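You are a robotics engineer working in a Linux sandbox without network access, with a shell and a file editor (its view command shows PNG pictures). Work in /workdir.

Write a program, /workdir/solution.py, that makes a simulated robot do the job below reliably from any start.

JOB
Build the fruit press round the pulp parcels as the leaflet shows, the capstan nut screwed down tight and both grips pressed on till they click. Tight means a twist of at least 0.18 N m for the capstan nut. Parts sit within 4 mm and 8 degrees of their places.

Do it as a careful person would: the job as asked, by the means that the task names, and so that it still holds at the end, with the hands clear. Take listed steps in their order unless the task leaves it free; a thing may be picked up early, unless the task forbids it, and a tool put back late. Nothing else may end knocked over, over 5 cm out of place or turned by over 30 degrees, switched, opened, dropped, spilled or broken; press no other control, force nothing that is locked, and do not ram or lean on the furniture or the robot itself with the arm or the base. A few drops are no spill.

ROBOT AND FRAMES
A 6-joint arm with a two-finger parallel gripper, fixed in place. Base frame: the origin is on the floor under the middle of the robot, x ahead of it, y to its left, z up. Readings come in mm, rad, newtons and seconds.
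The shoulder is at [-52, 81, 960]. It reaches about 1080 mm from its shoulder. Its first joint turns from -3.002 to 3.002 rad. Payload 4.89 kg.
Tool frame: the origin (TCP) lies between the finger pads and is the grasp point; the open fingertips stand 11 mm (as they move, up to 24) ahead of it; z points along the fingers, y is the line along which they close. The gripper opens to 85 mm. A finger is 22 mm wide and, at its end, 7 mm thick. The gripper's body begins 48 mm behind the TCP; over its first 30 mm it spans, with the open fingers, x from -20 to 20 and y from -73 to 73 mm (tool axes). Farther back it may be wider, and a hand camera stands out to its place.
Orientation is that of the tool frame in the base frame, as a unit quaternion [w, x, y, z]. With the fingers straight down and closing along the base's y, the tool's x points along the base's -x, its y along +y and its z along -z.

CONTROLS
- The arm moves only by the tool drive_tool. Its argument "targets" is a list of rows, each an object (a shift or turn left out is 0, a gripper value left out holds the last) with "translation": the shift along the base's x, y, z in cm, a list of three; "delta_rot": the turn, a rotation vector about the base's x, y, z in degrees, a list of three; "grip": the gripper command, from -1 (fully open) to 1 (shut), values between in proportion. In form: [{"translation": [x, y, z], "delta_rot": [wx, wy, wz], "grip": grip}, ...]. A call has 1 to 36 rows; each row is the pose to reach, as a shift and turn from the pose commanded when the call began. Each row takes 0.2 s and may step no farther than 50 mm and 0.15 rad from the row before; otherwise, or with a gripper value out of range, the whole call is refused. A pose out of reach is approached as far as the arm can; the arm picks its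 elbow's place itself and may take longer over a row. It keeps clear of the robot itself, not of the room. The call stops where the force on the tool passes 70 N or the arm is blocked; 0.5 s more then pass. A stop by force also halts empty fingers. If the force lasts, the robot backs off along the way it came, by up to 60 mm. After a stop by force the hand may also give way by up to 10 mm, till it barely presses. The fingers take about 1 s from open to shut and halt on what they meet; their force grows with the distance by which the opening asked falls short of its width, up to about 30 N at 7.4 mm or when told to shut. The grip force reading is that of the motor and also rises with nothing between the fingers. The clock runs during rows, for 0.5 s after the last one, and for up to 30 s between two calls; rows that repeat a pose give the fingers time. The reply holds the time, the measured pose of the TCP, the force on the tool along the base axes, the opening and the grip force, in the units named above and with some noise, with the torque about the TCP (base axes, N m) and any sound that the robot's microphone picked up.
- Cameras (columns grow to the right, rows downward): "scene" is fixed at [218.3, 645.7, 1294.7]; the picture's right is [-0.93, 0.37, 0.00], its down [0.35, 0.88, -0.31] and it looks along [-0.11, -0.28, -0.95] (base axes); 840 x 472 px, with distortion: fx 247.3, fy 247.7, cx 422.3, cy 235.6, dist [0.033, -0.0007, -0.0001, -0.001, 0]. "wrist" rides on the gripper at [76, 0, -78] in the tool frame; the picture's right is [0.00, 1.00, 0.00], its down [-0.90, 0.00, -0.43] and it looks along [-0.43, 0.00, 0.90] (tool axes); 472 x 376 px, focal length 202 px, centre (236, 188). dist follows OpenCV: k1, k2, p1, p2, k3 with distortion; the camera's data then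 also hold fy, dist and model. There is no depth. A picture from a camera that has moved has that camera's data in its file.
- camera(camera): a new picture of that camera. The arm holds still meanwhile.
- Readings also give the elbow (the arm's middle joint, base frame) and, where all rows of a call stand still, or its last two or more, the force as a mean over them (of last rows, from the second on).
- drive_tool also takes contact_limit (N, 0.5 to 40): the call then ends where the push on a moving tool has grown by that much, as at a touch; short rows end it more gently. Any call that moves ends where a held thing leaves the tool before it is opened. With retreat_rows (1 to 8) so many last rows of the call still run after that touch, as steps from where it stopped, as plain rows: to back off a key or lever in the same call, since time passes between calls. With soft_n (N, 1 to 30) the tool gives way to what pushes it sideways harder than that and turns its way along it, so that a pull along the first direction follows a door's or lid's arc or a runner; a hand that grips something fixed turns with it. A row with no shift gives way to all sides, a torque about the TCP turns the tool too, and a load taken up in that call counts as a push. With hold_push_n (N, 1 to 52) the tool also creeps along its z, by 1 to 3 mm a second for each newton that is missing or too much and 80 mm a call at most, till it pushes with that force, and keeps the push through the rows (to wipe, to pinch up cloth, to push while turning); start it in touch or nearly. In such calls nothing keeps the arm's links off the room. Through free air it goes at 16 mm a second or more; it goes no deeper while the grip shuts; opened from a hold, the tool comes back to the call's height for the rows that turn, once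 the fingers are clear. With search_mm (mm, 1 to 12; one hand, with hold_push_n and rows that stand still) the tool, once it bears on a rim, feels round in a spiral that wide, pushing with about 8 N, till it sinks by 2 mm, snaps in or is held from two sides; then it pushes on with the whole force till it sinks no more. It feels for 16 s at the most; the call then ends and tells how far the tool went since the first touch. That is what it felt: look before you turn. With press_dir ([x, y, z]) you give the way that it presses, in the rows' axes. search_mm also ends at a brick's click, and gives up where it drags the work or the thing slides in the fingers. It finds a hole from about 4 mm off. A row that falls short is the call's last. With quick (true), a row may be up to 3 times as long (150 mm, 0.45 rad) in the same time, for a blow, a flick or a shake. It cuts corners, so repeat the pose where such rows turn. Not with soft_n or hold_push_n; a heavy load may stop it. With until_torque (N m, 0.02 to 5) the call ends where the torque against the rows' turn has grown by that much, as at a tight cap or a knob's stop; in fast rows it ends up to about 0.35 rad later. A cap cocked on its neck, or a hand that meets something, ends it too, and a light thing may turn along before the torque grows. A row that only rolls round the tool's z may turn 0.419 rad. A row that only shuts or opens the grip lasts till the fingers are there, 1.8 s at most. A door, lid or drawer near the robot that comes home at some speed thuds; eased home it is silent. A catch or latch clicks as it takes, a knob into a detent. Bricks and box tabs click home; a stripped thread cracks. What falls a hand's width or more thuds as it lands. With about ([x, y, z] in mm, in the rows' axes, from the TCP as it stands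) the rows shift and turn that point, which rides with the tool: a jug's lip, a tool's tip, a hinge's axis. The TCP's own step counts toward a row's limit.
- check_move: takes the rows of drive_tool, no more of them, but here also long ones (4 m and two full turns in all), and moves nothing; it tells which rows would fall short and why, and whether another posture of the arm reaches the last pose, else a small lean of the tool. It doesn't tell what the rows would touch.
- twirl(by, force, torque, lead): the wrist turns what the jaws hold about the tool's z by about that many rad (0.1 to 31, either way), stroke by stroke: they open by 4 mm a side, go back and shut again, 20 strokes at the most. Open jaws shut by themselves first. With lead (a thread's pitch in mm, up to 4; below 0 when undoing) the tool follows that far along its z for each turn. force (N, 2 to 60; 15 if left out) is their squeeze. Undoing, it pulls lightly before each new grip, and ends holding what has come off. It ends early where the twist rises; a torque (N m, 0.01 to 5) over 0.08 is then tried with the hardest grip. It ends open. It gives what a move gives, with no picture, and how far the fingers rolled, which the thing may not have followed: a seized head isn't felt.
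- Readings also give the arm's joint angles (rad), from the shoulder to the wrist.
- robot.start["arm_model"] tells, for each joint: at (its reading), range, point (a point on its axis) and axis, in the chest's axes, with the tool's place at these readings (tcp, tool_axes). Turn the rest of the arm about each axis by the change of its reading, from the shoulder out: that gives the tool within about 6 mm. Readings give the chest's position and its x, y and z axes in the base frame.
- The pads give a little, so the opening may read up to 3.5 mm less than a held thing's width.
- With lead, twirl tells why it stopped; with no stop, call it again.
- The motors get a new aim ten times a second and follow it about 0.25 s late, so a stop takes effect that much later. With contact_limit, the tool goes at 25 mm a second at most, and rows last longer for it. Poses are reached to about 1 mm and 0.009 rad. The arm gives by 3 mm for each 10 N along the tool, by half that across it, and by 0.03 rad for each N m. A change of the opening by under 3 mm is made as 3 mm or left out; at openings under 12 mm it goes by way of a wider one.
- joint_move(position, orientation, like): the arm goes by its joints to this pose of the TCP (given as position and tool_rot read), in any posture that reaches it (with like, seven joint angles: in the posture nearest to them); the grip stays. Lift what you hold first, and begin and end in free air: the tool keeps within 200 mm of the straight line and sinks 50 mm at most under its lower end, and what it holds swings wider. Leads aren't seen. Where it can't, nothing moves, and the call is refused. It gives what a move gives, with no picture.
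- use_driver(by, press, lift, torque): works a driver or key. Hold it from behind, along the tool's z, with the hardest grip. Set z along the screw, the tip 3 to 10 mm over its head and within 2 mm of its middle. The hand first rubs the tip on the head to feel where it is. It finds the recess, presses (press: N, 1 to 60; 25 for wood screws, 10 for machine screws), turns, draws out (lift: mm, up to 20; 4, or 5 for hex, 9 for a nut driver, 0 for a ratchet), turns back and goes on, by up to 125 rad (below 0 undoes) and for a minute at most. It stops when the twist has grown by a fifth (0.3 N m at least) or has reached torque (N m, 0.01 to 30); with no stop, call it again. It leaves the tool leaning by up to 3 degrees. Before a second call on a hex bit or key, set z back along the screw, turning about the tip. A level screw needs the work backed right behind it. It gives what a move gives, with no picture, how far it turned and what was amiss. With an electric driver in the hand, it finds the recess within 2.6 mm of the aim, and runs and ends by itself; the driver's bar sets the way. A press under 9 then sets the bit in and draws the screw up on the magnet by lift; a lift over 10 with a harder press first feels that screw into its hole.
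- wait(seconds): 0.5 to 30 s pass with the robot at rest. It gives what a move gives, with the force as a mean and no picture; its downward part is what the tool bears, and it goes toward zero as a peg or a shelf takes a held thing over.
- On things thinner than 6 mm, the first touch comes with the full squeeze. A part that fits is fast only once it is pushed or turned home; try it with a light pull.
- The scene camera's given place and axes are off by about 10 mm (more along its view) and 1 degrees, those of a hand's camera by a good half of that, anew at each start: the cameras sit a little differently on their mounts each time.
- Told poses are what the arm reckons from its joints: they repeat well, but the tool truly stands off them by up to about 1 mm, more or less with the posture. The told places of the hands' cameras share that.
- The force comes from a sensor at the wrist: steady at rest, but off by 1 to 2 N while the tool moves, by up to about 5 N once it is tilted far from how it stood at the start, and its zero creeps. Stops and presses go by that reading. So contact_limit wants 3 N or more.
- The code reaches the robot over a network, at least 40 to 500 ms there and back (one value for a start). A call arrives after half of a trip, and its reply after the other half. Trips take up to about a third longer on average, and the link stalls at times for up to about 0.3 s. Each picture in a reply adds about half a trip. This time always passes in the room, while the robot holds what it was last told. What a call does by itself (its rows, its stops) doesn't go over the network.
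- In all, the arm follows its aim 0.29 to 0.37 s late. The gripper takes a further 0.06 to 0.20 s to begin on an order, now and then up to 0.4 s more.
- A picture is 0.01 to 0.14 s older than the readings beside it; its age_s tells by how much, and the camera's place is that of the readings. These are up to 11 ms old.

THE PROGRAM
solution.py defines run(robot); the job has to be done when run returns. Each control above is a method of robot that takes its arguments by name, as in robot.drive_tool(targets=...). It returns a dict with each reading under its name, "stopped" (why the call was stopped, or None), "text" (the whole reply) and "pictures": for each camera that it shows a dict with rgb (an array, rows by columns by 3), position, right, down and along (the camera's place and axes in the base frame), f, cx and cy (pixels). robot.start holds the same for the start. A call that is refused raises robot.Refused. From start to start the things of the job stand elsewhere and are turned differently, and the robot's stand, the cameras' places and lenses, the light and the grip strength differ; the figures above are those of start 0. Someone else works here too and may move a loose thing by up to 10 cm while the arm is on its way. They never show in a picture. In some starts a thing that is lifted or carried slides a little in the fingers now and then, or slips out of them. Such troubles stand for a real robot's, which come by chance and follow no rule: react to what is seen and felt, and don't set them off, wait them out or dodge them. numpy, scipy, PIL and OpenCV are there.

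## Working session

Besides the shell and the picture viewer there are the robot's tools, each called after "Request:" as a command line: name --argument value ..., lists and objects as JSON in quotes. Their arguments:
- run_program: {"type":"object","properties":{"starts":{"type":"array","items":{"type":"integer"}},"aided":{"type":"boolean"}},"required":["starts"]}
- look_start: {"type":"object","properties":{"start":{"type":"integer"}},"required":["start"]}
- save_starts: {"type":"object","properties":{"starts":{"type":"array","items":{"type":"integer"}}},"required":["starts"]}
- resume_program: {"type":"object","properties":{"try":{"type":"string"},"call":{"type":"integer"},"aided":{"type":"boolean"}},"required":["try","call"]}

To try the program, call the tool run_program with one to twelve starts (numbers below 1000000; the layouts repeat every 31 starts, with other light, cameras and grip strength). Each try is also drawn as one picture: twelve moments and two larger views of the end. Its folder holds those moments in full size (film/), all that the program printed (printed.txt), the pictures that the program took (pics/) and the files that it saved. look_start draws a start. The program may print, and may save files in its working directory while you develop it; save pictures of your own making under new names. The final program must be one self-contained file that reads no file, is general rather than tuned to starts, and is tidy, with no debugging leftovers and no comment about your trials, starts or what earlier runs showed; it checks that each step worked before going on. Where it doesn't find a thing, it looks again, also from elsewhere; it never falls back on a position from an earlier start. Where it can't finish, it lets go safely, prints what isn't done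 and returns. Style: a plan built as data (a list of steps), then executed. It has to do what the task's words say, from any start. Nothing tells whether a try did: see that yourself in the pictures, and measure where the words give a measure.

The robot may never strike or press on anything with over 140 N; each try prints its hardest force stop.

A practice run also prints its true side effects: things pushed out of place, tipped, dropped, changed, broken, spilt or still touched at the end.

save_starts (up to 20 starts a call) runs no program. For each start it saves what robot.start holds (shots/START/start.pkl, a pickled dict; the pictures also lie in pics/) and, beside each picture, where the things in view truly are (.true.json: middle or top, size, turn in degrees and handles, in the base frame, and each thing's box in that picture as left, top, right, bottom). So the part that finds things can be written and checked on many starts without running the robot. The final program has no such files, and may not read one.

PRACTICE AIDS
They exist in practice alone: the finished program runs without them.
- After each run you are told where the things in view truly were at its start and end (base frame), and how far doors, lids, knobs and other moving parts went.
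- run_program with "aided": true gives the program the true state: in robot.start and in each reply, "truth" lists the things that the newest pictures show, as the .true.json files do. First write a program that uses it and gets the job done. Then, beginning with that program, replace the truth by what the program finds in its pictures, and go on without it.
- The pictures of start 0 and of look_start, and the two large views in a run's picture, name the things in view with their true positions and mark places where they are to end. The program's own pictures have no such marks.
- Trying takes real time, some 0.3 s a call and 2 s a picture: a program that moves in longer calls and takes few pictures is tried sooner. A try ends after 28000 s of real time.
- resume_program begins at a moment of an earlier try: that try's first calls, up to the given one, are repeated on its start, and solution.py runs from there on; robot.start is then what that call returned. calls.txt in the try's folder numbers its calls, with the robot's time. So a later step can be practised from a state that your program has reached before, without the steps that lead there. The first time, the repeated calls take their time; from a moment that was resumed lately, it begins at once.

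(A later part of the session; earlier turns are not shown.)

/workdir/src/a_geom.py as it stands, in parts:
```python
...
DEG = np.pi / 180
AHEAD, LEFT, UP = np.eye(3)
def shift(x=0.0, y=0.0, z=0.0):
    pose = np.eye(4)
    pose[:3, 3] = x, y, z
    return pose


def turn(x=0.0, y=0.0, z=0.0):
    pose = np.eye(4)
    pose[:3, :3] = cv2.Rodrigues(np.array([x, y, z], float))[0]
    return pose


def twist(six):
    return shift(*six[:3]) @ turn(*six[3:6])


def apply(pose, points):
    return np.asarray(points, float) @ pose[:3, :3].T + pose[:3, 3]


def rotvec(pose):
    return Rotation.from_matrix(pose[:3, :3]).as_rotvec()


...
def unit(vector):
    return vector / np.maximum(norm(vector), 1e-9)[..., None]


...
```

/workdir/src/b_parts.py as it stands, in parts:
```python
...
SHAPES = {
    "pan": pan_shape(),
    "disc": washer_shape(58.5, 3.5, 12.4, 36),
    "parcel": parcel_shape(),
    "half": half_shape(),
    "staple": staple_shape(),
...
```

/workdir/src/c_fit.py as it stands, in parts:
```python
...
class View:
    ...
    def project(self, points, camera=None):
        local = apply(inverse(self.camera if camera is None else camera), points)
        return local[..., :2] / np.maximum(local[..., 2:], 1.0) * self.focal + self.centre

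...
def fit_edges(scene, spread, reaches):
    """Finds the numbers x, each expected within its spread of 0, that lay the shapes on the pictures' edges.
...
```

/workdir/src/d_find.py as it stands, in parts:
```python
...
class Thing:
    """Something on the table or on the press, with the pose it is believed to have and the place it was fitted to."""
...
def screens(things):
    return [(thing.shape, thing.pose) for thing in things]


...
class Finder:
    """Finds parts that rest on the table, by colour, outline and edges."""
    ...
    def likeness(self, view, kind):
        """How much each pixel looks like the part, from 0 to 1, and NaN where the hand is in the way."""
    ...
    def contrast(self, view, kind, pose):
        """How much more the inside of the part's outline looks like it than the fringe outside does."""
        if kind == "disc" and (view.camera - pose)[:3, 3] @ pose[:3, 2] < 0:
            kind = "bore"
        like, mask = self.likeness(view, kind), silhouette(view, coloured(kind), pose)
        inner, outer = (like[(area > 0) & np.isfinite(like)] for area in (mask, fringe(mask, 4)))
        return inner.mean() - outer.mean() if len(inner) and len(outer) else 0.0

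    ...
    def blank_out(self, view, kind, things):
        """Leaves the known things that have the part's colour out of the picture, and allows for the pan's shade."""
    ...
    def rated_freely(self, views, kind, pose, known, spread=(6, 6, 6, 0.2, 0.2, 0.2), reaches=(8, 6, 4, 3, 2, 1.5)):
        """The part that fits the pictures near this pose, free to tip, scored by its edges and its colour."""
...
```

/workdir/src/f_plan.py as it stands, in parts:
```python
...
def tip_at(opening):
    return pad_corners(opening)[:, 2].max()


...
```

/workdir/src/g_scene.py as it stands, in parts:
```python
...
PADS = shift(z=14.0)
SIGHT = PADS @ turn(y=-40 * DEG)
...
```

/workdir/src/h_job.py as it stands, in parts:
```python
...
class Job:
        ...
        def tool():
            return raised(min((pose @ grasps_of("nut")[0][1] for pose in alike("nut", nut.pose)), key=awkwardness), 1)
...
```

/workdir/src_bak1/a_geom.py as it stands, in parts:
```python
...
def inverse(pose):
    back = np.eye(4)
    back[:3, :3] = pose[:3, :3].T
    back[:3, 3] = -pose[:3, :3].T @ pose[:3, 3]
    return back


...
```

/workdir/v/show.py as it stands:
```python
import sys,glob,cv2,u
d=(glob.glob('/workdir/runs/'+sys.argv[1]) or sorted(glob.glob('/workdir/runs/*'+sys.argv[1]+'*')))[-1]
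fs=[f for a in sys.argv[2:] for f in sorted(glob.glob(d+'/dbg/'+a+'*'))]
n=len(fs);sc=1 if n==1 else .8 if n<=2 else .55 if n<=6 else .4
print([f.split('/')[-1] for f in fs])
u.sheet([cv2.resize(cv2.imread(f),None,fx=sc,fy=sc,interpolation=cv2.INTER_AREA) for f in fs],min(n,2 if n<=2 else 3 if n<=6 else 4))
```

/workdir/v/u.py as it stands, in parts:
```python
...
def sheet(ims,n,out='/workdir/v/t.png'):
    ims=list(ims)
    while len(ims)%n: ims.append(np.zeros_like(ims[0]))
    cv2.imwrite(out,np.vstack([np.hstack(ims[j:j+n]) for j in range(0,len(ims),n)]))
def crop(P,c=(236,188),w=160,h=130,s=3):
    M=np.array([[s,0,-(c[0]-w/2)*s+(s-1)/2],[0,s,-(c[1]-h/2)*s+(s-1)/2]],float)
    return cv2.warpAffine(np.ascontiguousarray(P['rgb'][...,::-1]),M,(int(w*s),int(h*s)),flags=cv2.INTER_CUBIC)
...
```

View /workdir/v/t.png

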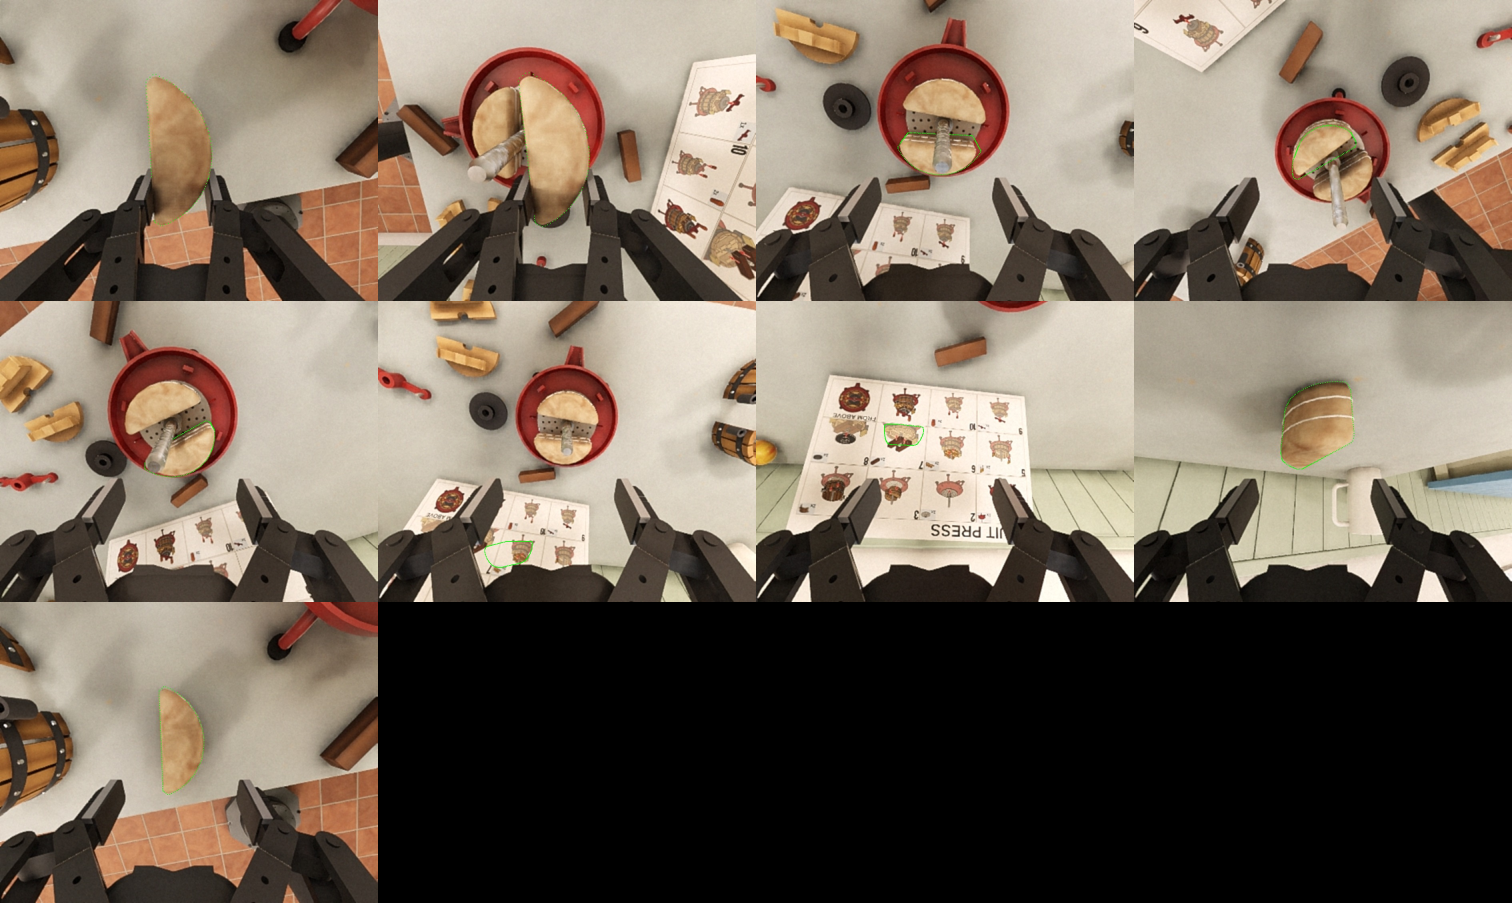

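```bash
cd /workdir/v; export OMP_NUM_THREADS=1; cat ../src/c_fit.py | sed -n 1,102p; cat > t28.py <<'E'
from env import *
V,st=loadrun('037_start127',[100,103])
v=V[103];S=SHAPES['parcel'];hold=v.meta['hold']
def pressed(S,hold,op):
    x,y,z=apply(hold,S.skin).T;tip=tip_at(op);m=(abs(x)<11)&(z<tip)&(z>tip-38)
    return y[m].min()+op/2,y[m].max()-op/2
def fit(hold,reaches):
    moved=lambda x:SIGHT@twist(x)@inverse(SIGHT)@hold
    x,a,n=fit_edges(lambda x:[(v,v.camera,S,v.tool@moved(x),())],(3,.6,3,.03,.1,.03),reaches);return a,moved(x),x
a,h,x=fit(hold,(7,5,3,2,1.5));print(a,x,pressed(S,h,v.opening),pressed(S,hold,38.4))
down=-v.tool[2,:3]
ims=[ov(v,S,v.tool@hold,w=160,h=220),ov(v,S,v.tool@h,w=160,h=220)]
ch=[shift(*drop*down)@turn(y=p*DEG) for drop in (0,7) for p in (0,9,-9)]+[turn(*s*DEG*unit(np.cross(LEFT,down))) for s in (10,-10)]+[turn(*s*DEG*down) for s in (15,-15)]
for c in ch:
    a,h,x=fit(PADS@c@inverse(PADS)@hold,(14,10,7,5,3,2,1.5));d=inverse(PADS)@h@inverse(hold)@PADS
    print('%.2f'%a,d[:3,3].round(1),(rotvec(d)/DEG).round(1),np.round(pressed(S,h,v.opening),1))
    if a>.7: ims.append(ov(v,S,v.tool@h,w=160,h=220))
u.sheet(ims[:3],3,'/workdir/v/t.png')
E
python3 t28.py
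```

```text
# ---------------------------------------------------------------- fitting shapes to pictures

class View:
    """A wrist picture with the told place of its camera and the state of the hand."""

    def __init__(self, picture, tool, opening):
        self.rgb = np.ascontiguousarray(picture["rgb"])
        self.focal, self.centre = picture["f"], np.array([picture["cx"], picture["cy"]]) - 0.5
        self.told = shift(*picture["position"])
        axes = np.c_[picture["right"], picture["down"], picture["along"]]
        self.told[:3, :3] = Rotation.from_matrix(axes).as_matrix()
        self.camera, self.tool, self.opening = self.told, tool, opening
        self.hand = Shape(hand_solids(opening)[:10], step=50)
        mix = np.array([[0.3, 0.5, 0.2], [0.8, -0.8, 0], [0, 0.6, -0.6]], np.float32)
        self.tones = self.rgb.astype(np.float32) @ mix.T
        self.maps = {}

    def project(self, points, camera=None):
        local = apply(inverse(self.camera if camera is None else camera), points)
        return local[..., :2] / np.maximum(local[..., 2:], 1.0) * self.focal + self.centre

    def inside(self, pixels, margin=3):
        return ((pixels > margin) & (pixels < np.array(self.rgb.shape[1::-1]) - 1 - margin)).all(-1)

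    def on_level(self, pixels, z):
        """Where the rays through these pixels meet the level plane at height z."""
        flat = (np.asarray(pixels, float) - self.centre) / self.focal
        rays = np.concatenate([flat, np.ones_like(flat[..., :1])], -1) @ self.camera[:3, :3].T
        return self.camera[:3, 3] + rays * (z - self.camera[2, 3]) / np.minimum(rays[..., 2:], -1e-3)

    def visible(self, shape, pose, others=()):
        """Indices of the shape's edge points that this picture should show."""
        eye = self.camera[:3, 3]
        index = shape.edges_facing(apply(inverse(pose), eye))
        index = index[self.inside(self.project(apply(pose, shape.points[index])))]
        screens = [(shape, pose, -0.15), (self.hand, self.tool, 1.2)] + [(*other, 0.3) for other in others]
        for screen, place, swell in screens:
            points = apply(inverse(place) @ pose, shape.points[index])
            index = index[~screen.hides(apply(inverse(place), eye), points, swell)]
        return index

    def find_edges(self, points, tangents, reach):
        """Looks across each expected edge; gives the best edge's pixel, the normal and the edge's contrast."""
        pixels = self.project(points)
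        along = self.project(points + 0.5 * tangents) - pixels
        foreshortened = norm(along) < 0.1 * self.focal / norm(points - self.camera[:3, 3])
        along /= norm(along)[:, None] + 1e-9
        normals = along[:, ::-1] * (1, -1)
        offsets = np.arange(-np.ceil(reach) - 1.5, np.ceil(reach) + 1.6, 0.5)
        grid = pixels[:, None] + offsets[:, None] * normals[:, None]
        profile = sum(cv2.remap(self.tones, (grid + side * along[:, None]).astype(np.float32), None,
                                cv2.INTER_CUBIC, borderMode=cv2.BORDER_REPLICATE) for side in (-1, 0, 1)) / 3
        slope = norm(profile[:, 2:] - profile[:, :-2])
        before, here, after = slope[:, :-2], slope[:, 1:-1], slope[:, 2:]
        offsets = offsets[2:-2]
        merit = np.where((here >= before) & (here > after), np.sqrt(here), 0) * np.exp(-(offsets / reach) ** 2)
        best = (np.arange(len(points)), merit.argmax(1))
        bend = np.minimum(before[best] - 2 * here[best] + after[best], -1e-6)
        offset = offsets[best[1]] + np.clip(0.25 * (before[best] - after[best]) / bend, -0.5, 0.5)
        contrast = np.where((merit[best] > 0) & ~foreshortened, here[best], 0)
        return pixels + offset[:, None] * normals, normals, contrast


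def fit_edges(scene, spread, reaches):
    """Finds the numbers x, each expected within its spread of 0, that lay the shapes on the pictures' edges.

    scene(x) lists (view, camera pose, shape, shape's pose, other shapes that may hide it).
    Gives x, the share of the expected edge points that were found and their count.
    """
    spread = np.asarray(spread, float)
    x, agreement, count = np.zeros(len(spread)), 0.0, 0
    for reach in reaches:
        found = []
        for view, camera, shape, pose, others in scene(x):
            view.camera = camera
            index = view.visible(shape, pose, others)
            found.append((index, *view.find_edges(apply(pose, shape.points[index]),
                                                  shape.tangents[index] @ pose[:3, :3].T, reach))
                         if len(index) else (index, np.zeros((0, 2)), np.zeros((0, 2)), np.zeros(0)))
        contrast = np.concatenate([entry[3] for entry in found])
        count = len(contrast)
        if count < 12:
            return x, 0.0, count
        trust = contrast ** 2 / (contrast ** 2 + 8.0 ** 2)

        def misses(values):
            return np.concatenate([((view.project(apply(pose, shape.points[index]), camera) - pixels) * normals).sum(1)
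                                   for (view, camera, shape, pose, _), (index, pixels, normals, _)
                                   in zip(scene(values), found)])

        miss = misses(x)
        slopes = np.array([(misses(x + 1e-3 * step) - miss) * 1e3 for step in np.diag(spread)]).T
        change, scale = np.zeros(len(x)), max(0.35, 0.25 * reach)
        for _ in range(6):
            weight = trust / (1 + ((miss + slopes @ change) / scale) ** 2) / (3 * scale) ** 2
            normal = slopes.T @ (slopes * weight[:, None]) + np.eye(len(x))
            change = -np.linalg.solve(normal, slopes.T @ (weight * miss) + x / spread)
        x = x + change * spread
        agreement = np.mean(trust * (np.abs(miss + slopes @ change) < 0.7))
    return x, agreement, count
0.50244534 [-0.03096586  0.04923622 -0.02768348 -0.02489127  0.05638551 -0.0065423 ] (np.float64(-1.464010114099466), np.float64(0.4396600922937246)) (np.float64(-0.9773671206318433), np.float64(0.19692555251610955))
0.57 [-0.3 -0.1  0.2] [-0.3  4.3 -0.9] [-1.5  0.4]
0.65 [-0.3  0.   0.1] [-0.9  4.2 -1. ] [-1.4  0.6]
0.70 [ 1.4  0.4 -0.8] [ 1.  -0.1 -2.2] [-1.4 -0.3]
0.61 [-0.3  0.1  1.6] [ 0.3  5.2 -1.3] [-1.4  0.4]
0.66 [-0.3  0.3  1.7] [-0.2  5.1 -1.5] [-1.2 -0.3]
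0.63 [ 1.   0.2 -0.5] [ 0.8  0.6 -1.6] [-1.5 -0.3]
0.74 [ 1.2 -0.6  0.5] [ 9.6  1.9 -1. ] [-3.7 -0.2]
0.57 [-0.2  0.6 -1.2] [-7.5  1.7 -2.2] [-1.9  2. ]
0.23 [ 1.7 -0.1 -0.1] [-2.7 -2.5 15.1] [-6.2  4.5]
0.16 [-0.2  0.2  0.5] [  2.7  -0.4 -14.2] [-4.6 -2.9]
```

View /workdir/v/t.png

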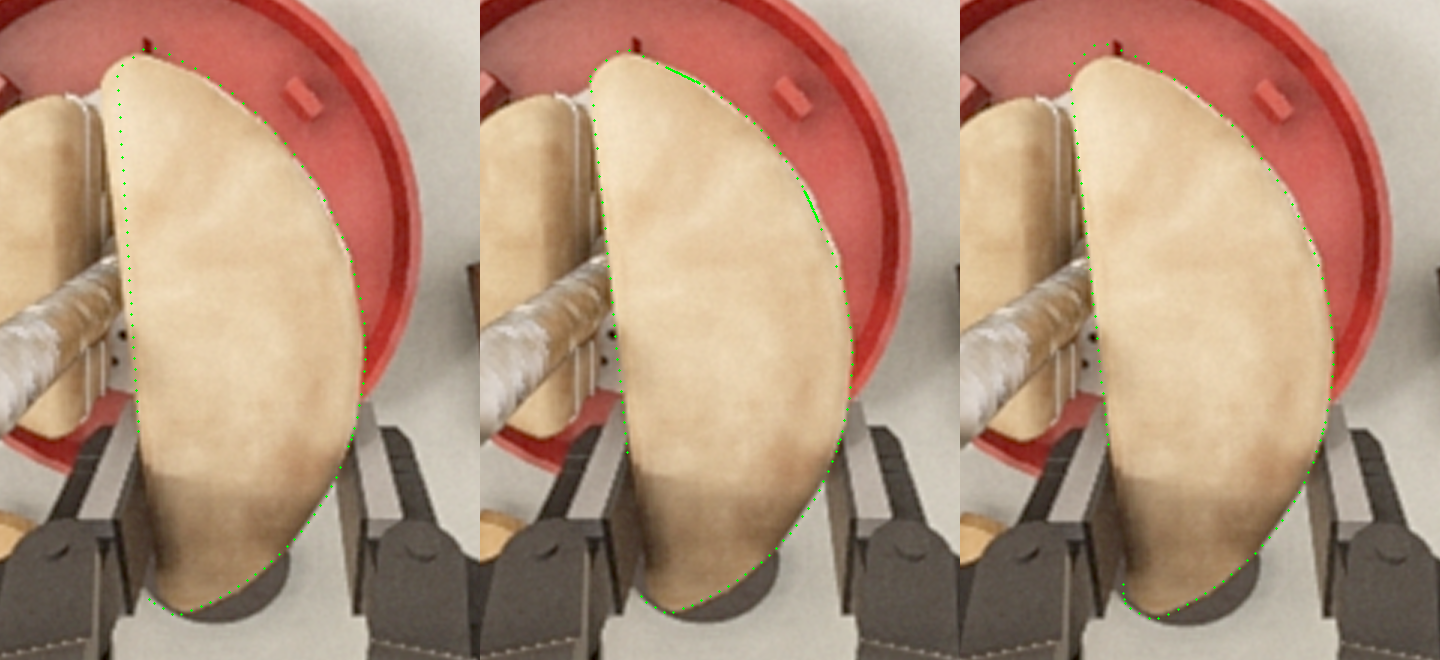

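```bash
cd /workdir/v; export OMP_NUM_THREADS=1; cat > t29.py <<'E'
from env import *
V,st=loadrun('037_start127',[121,123,125]);F=Finder(st['table'],st['tint']);F.top=st['top']
vs=list(V.values());known=[Thing(*t) for L in vs[0].meta['things'].values() for t in L if t[0] in SHAPES]
print([t.kind for t in known])
P=shift(714,-504,799.3)@turn(z=-133*DEG)
k='parcel'
for v in vs: F.blank_out(v,k,known)
t=F.rated_freely(vs,k,P,known);print(t.score,t.middle,t.lean/DEG,[F.contrast(v,k,t.pose) for v in vs])
ims=[]
for v in vs:
    c=v.project(t.middle);ims.append(ov(v,k,t.pose,c=c,w=140,h=120,others=screens(known[:3])))
for v in vs:
    c=v.project(t.middle);L=np.nan_to_num(F.likeness(v,k),nan=.3);ims.append(u.crop(dict(rgb=np.dstack([L*255]*3).astype('u1')),c,140,120,3))
u.sheet(ims,3,'/workdir/v/t.png')
E
python3 t29.py
```

```text
['pan', 'disc', 'parcel', 'block', 'block', 'plate', 'board', 'board', 'half', 'grip', 'grip', 'nut', 'half', 'staple', 'staple', 'leaflet', 'holder']
0.0 [ 713.15147191 -504.62215547  825.24492317] 1.9058616704236586 [0.0, 0.0, np.float32(0.20707798)]
```

View /workdir/v/t.png

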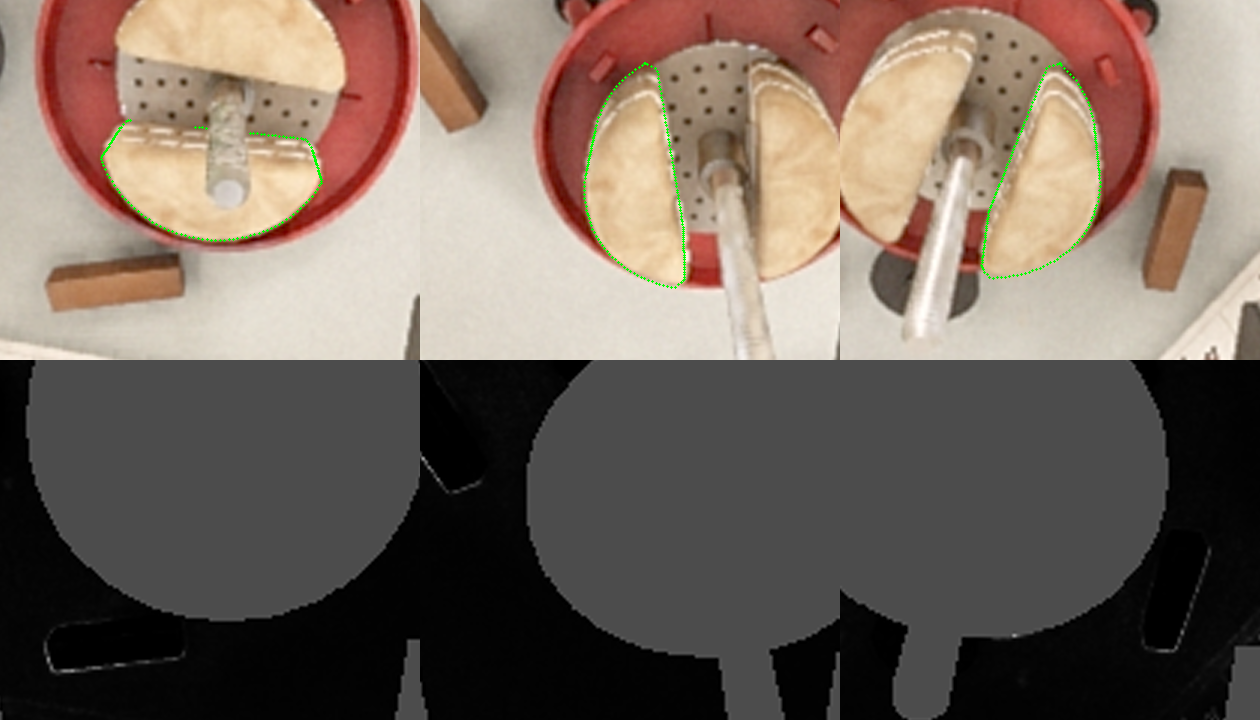

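```bash
cd /workdir; cp -r src src_bak6; sed -n '/^class Shape/,/^def hand_solids/p' src/a_geom.py; awk '/^\[23[0-9] |^\[24[0-9] |^\[25[0-4] /' runs/037_start129/log.txt | cut -c1-200; grep -E '^\[(36[0-9]) ' runs/037_start129/log.txt | cut -c1-200; cat runs/037_*/log.txt | grep recheck | awk '{k=$4; for(i=1;i<=NF;i++) if($i=="ag") a=$(i+1); n[k]++; s[k]+=a; if(!(k in m)||a<m[k]) m[k]=a} END{for(k in n) print k,n[k],s[k]/n[k],m[k]}'
```

```text
class Shape:
    """Convex solids; hollow ones hide nothing, unseen ones only take up room; lines lie on top faces, bands on sides."""

    def __init__(self, solids, hollow=(), lines=(), bands=(), unseen=(), crease=28.0, step=2.0):
        self.solids, self.filled = list(solids) + list(hollow), list(solids) + list(unseen)
        self.faces = [faces_of(solid) for solid in solids]
        self.corners = np.vstack(self.solids + list(lines) + list(bands))
        edges, first = [], 0
        for solid in self.solids:
            hull = ConvexHull(solid)
            for one, others in enumerate(hull.neighbors):
                for other in others[others > one]:
                    left, right = hull.equations[one, :3], hull.equations[other, :3]
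                    if left @ right < 0.9999:
                        ends = np.intersect1d(hull.simplices[one], hull.simplices[other])
                        edges.append((*(ends + first), *left, *right, left @ right < np.cos(crease * DEG)))
            first += len(solid)
        for number, line in enumerate([*lines, *bands]):
            facing = [UP if number < len(lines) else np.cross(run, UP) for run in np.diff(line, axis=0)]
            edges += [(first + i, first + i + 1, *normal, *normal, True) for i, normal in enumerate(facing)]
            first += len(line)
        edges = np.array(edges)
        ends = edges[:, :2].astype(int)
        lengths = norm(self.corners[ends[:, 1]] - self.corners[ends[:, 0]])
        counts = np.maximum(1, np.round(lengths / step)).astype(int)
        self.share = np.concatenate([(np.arange(n) + 0.5) / n for n in counts])[:, None]
        self.ends, edges = np.repeat(ends, counts, 0), np.repeat(edges, counts, 0)
        start, end = self.corners[self.ends[:, 0]], self.corners[self.ends[:, 1]]
        self.points = start + self.share * (end - start)
        self.tangents = (end - start) / norm(end - start)[:, None]
        self.left, self.right, self.sharp = edges[:, 2:5], edges[:, 5:8], edges[:, 8] > 0
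        self.middle = (self.corners.min(0) + self.corners.max(0)) / 2
        self.radius = norm(self.corners - self.middle).max()

    @cached_property
    def skin(self):
        """Points spread over the whole surface."""
        cell = 3.0 if self.radius < 200 else 12.0
        points = [self.points]
        for solid in self.filled:
            for triangle in solid[ConvexHull(solid).simplices]:
                count = int(norm(triangle - np.roll(triangle, 1, 0)).max() / cell) + 1
                points.append(np.array([(i, j, count - i - j) for i in range(count + 1)
                                        for j in range(count + 1 - i)]) @ triangle / count)
        points = np.vstack(points)
        return points[np.unique(np.round(points / cell), axis=0, return_index=True)[1]]

    @cached_property
    def skin_tree(self):
        return cKDTree(self.skin)

    @cached_property
    def hull(self):
        return self.corners[ConvexHull(self.corners).vertices]

    @cached_property
    def centre_of_mass(self):
        grid = np.random.default_rng(0).uniform(self.corners.min(0), self.corners.max(0), (20000, 3))
        return grid[depth_outside(self.faces, grid) < 0].mean(0)

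    def settle(self, ups):
        """For each direction that points up when the shape is let go on a table, the one that does at rest."""
        corners = self.hull - self.centre_of_mass
        for step in np.r_[np.full(500, 1.0), np.linspace(1, 0, 60)] * DEG:
            lever = corners[(ups @ corners.T).argmin(1)]
            ups = unit(ups + step * unit(lever - (lever * ups).sum(1, keepdims=True) * ups))
        return ups

    def edges_facing(self, eye):
        """Indices of the edge points that lie on a crease or on the outline, seen from the eye."""
        rays = eye - self.points
        left, right = (rays * self.left).sum(1) > 0, (rays * self.right).sum(1) > 0
        return np.flatnonzero((left != right) | (self.sharp & left))

    def hides(self, eye, points, swell):
        """Which points the solids, swollen by so many mm, hide from the eye."""
        hidden = np.zeros(len(points), bool)
        rays = points - eye
        along = np.clip(rays @ (self.middle - eye) / (rays * rays).sum(1), 0, 1)
        near = np.flatnonzero(norm(eye + along[:, None] * rays - self.middle) < self.radius + 3)
        for faces in self.faces if len(near) else ():
            start = points[near] @ faces[:, :3].T + faces[:, 3] - swell
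            slope = faces[:, :3] @ eye + faces[:, 3] - swell - start
            cross = -start / np.where(np.abs(slope) < 1e-9, 1e-9, slope)
            enter = np.where(slope < 0, cross, 0).max(1).clip(0)
            leave = np.where(slope >= 0, cross, 1).min(1)
            hidden[near] |= enter < leave
        return hidden


def hand_solids(opening):
[231 540s]   drive_tool {} z 960.5 F [0.9, -0.3, 0.0] T [0.03, 0.1, 0.0] op 44.1 0.0 
[233 542s] press [ 0.2 -0.5  0.   0.1] ag 0.62 n 2936 own [0.6 0.3 0.7]
[233 542s] onpress staple ag 0.55 n 136 [-84.9   0.8 107.1] [ -0.   -0.  -91.4] moved [-0.5  0.7  0.1]
[233 542s] sits_right -> True
[234 544s]   wait {'seconds': 0.5} z 999.5 F [0.5, 0.4, 0.3] T [-0.06, 0.06, 0.03] op 85.1 0.1 mean force: [0.54, 0.28, 0.19]
[234 544s] ===== 8 first pressing board real 556 cpu 85
[234 544s] move board lean 0 cost 7.7 tilt 38 cam low w 16 back [0. 0. 0.] -> press tilt 38 lean 0 at [ 528. -654.  758.] r 804 cpu 2.0
[236 552s] recheck board True [-0.2  0.5 -0.7] [0.  0.  0.1] ag 0.63 at [ 529. -654.  757.]
[237 554s]   drive_tool {} z 813.9 F [0.1, 1.2, 0.8] T [-0.06, -0.1, 0.07] op 31.5 0.1 
[238 557s]   drive_tool {'contact_limit': 6.0} z 779.4 F [1.0, 1.9, 0.7] T [-0.14, 0.02, 0.06] op 31.5 0.1 
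[239 558s]   drive_tool {} z 779.5 F [1.1, 1.3, 0.8] T [-0.09, 0.04, 0.05] op 16.0 30.9 mean force: [1.06, 1.71, 0.91]
[240 560s]   drive_tool {'contact_limit': 18.0} z 804.4 F [0.1, 1.5, -0.4] T [-0.13, -0.07, 0.09] op 16.0 30.6 
[241 560s] held board False [-0.  0.  0.] [0. 0. 0.] ag 0.22 n 141 fits 33 op 16.0 Fz -0.4
[241 560s] !!!!! Setback the board has slipped
[242 563s]   wait {'seconds': 0.5} z 804.4 F [0.2, 1.4, -0.5] T [-0.13, -0.05, 0.07] op 16.0 30.9 mean force: [0.23, 1.46, -0.59]
[244 569s]   drive_tool {'contact_limit': 6.0} z 793.9 F [1.2, 2.0, 0.9] T [-0.17, 0.05, 0.07] op 16.0 30.8 stopped in row 18: the force on the tool changed by as much as was asked; the commanded pose
[245 571s]   drive_tool {} z 793.9 F [1.2, 1.9, 0.3] T [-0.17, 0.07, 0.06] op 24.3 0.1 mean force: [1.17, 2.01, 0.56]
[246 573s] put_back -> None
[247 574s] recover -> None
[247 574s] ===== 8 first pressing board real 580 cpu 88
[248 575s]   drive_tool {} z 871.2 F [0.3, 2.0, 0.3] T [-0.19, -0.04, 0.1] op 24.9 0.0 
[254 590s] fallen board score 1.01 lean 0 bottom 0.0 at [ 529. -653.  757.] up [-0. -0.  1.] cpu 1
[254 590s] seek board -> None
[254 590s] move board lean 0 cost 8.5 tilt 38 cam low w 16 back [0. 0. 0.] -> press tilt 38 lean 0 at [ 529. -653.  757.] r 804 cpu 2.0
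[360 976s] onpress nut ag 0.56 n 482 [ -0.8   0.3 191. ] [  0.    0.  140.2] moved [-2.2  1.4  0.1]
[362 980s]   drive_tool {} z 1018.2 F [0.5, -0.4, 0.4] T [0.05, 0.04, 0.02] op 44.5 0.1 
[364 981s] onpress nut ag 0.61 n 527 [ -0.5   0.4 191.2] [  0.    0.  140.4] moved [ 0.3 -0.1  0.2]
[364 981s] press [ 0.4 -0.  -0.3  0.1] ag 0.52 n 3114 own [0.3 0.2 0.4]
[364 981s] onpress nut ag 0.61 n 527 [ -0.8   0.2 191.4] [  0.    0.  140.3] moved [-0.  -0.1  0.1]
[365 985s]   wait {'seconds': 0.5} z 1044.7 F [0.8, -0.2, 0.2] T [0.02, 0.09, 0.04] op 84.7 0.1 mean force: [0.9, -0.09, 0.13]
[365 985s] ===== 14 first grip pressed on real 1085 cpu 108
[365 985s] move grip lean 0 cost 2.3 tilt 0 cam low w 23 back [0. 0. 0.] -> press tilt 86 lean 86 at [ 389. -503.  751.] r 601 cpu 0.2
[367 989s] recheck grip True [-0.4 -3.1 41.3] [  0.  179.1  12.2] ag 0.61 at [ 389. -503.  750.]
[367 989s] !!!!! Setback the grip needs another grasp
[368 991s]   wait {'seconds': 0.5} z 807.7 F [1.2, 0.8, 0.1] T [-0.14, 0.15, 0.03] op 84.7 0.1 mean force: [1.18, 0.86, 0.04]
[369 993s] recover -> None
[369 993s] ===== 14 first grip pressed on real 1090 cpu 109
[369 993s] move grip lean 0 cost 2.0 tilt 28 cam low w 23 back [0. 0. 0.] -> press tilt 58 lean 86 at [ 389. -503.  750.] r 601 cpu 0.1
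nut 12 0.638333 0.58
block 24 0.875833 0.74
board 23 0.705652 0.58
half 28 0.713571 0.61
plate 11 0.768182 0.67
parcel 29 0.622759 0.43
staple 22 0.505455 0.38
disc 12 0.645 0.57
grip 26 0.705769 0.53
```

```bash
cd /workdir/v; export OMP_NUM_THREADS=1; python3 show.py 037_start129 236_re 241_held 110_re 258_he 259_he 260_he 261_he 367_re
```

```text
['236_recheck.jpg', '241_held.jpg', '110_recheck.jpg', '261_held.jpg', '367_recheck.jpg']
```

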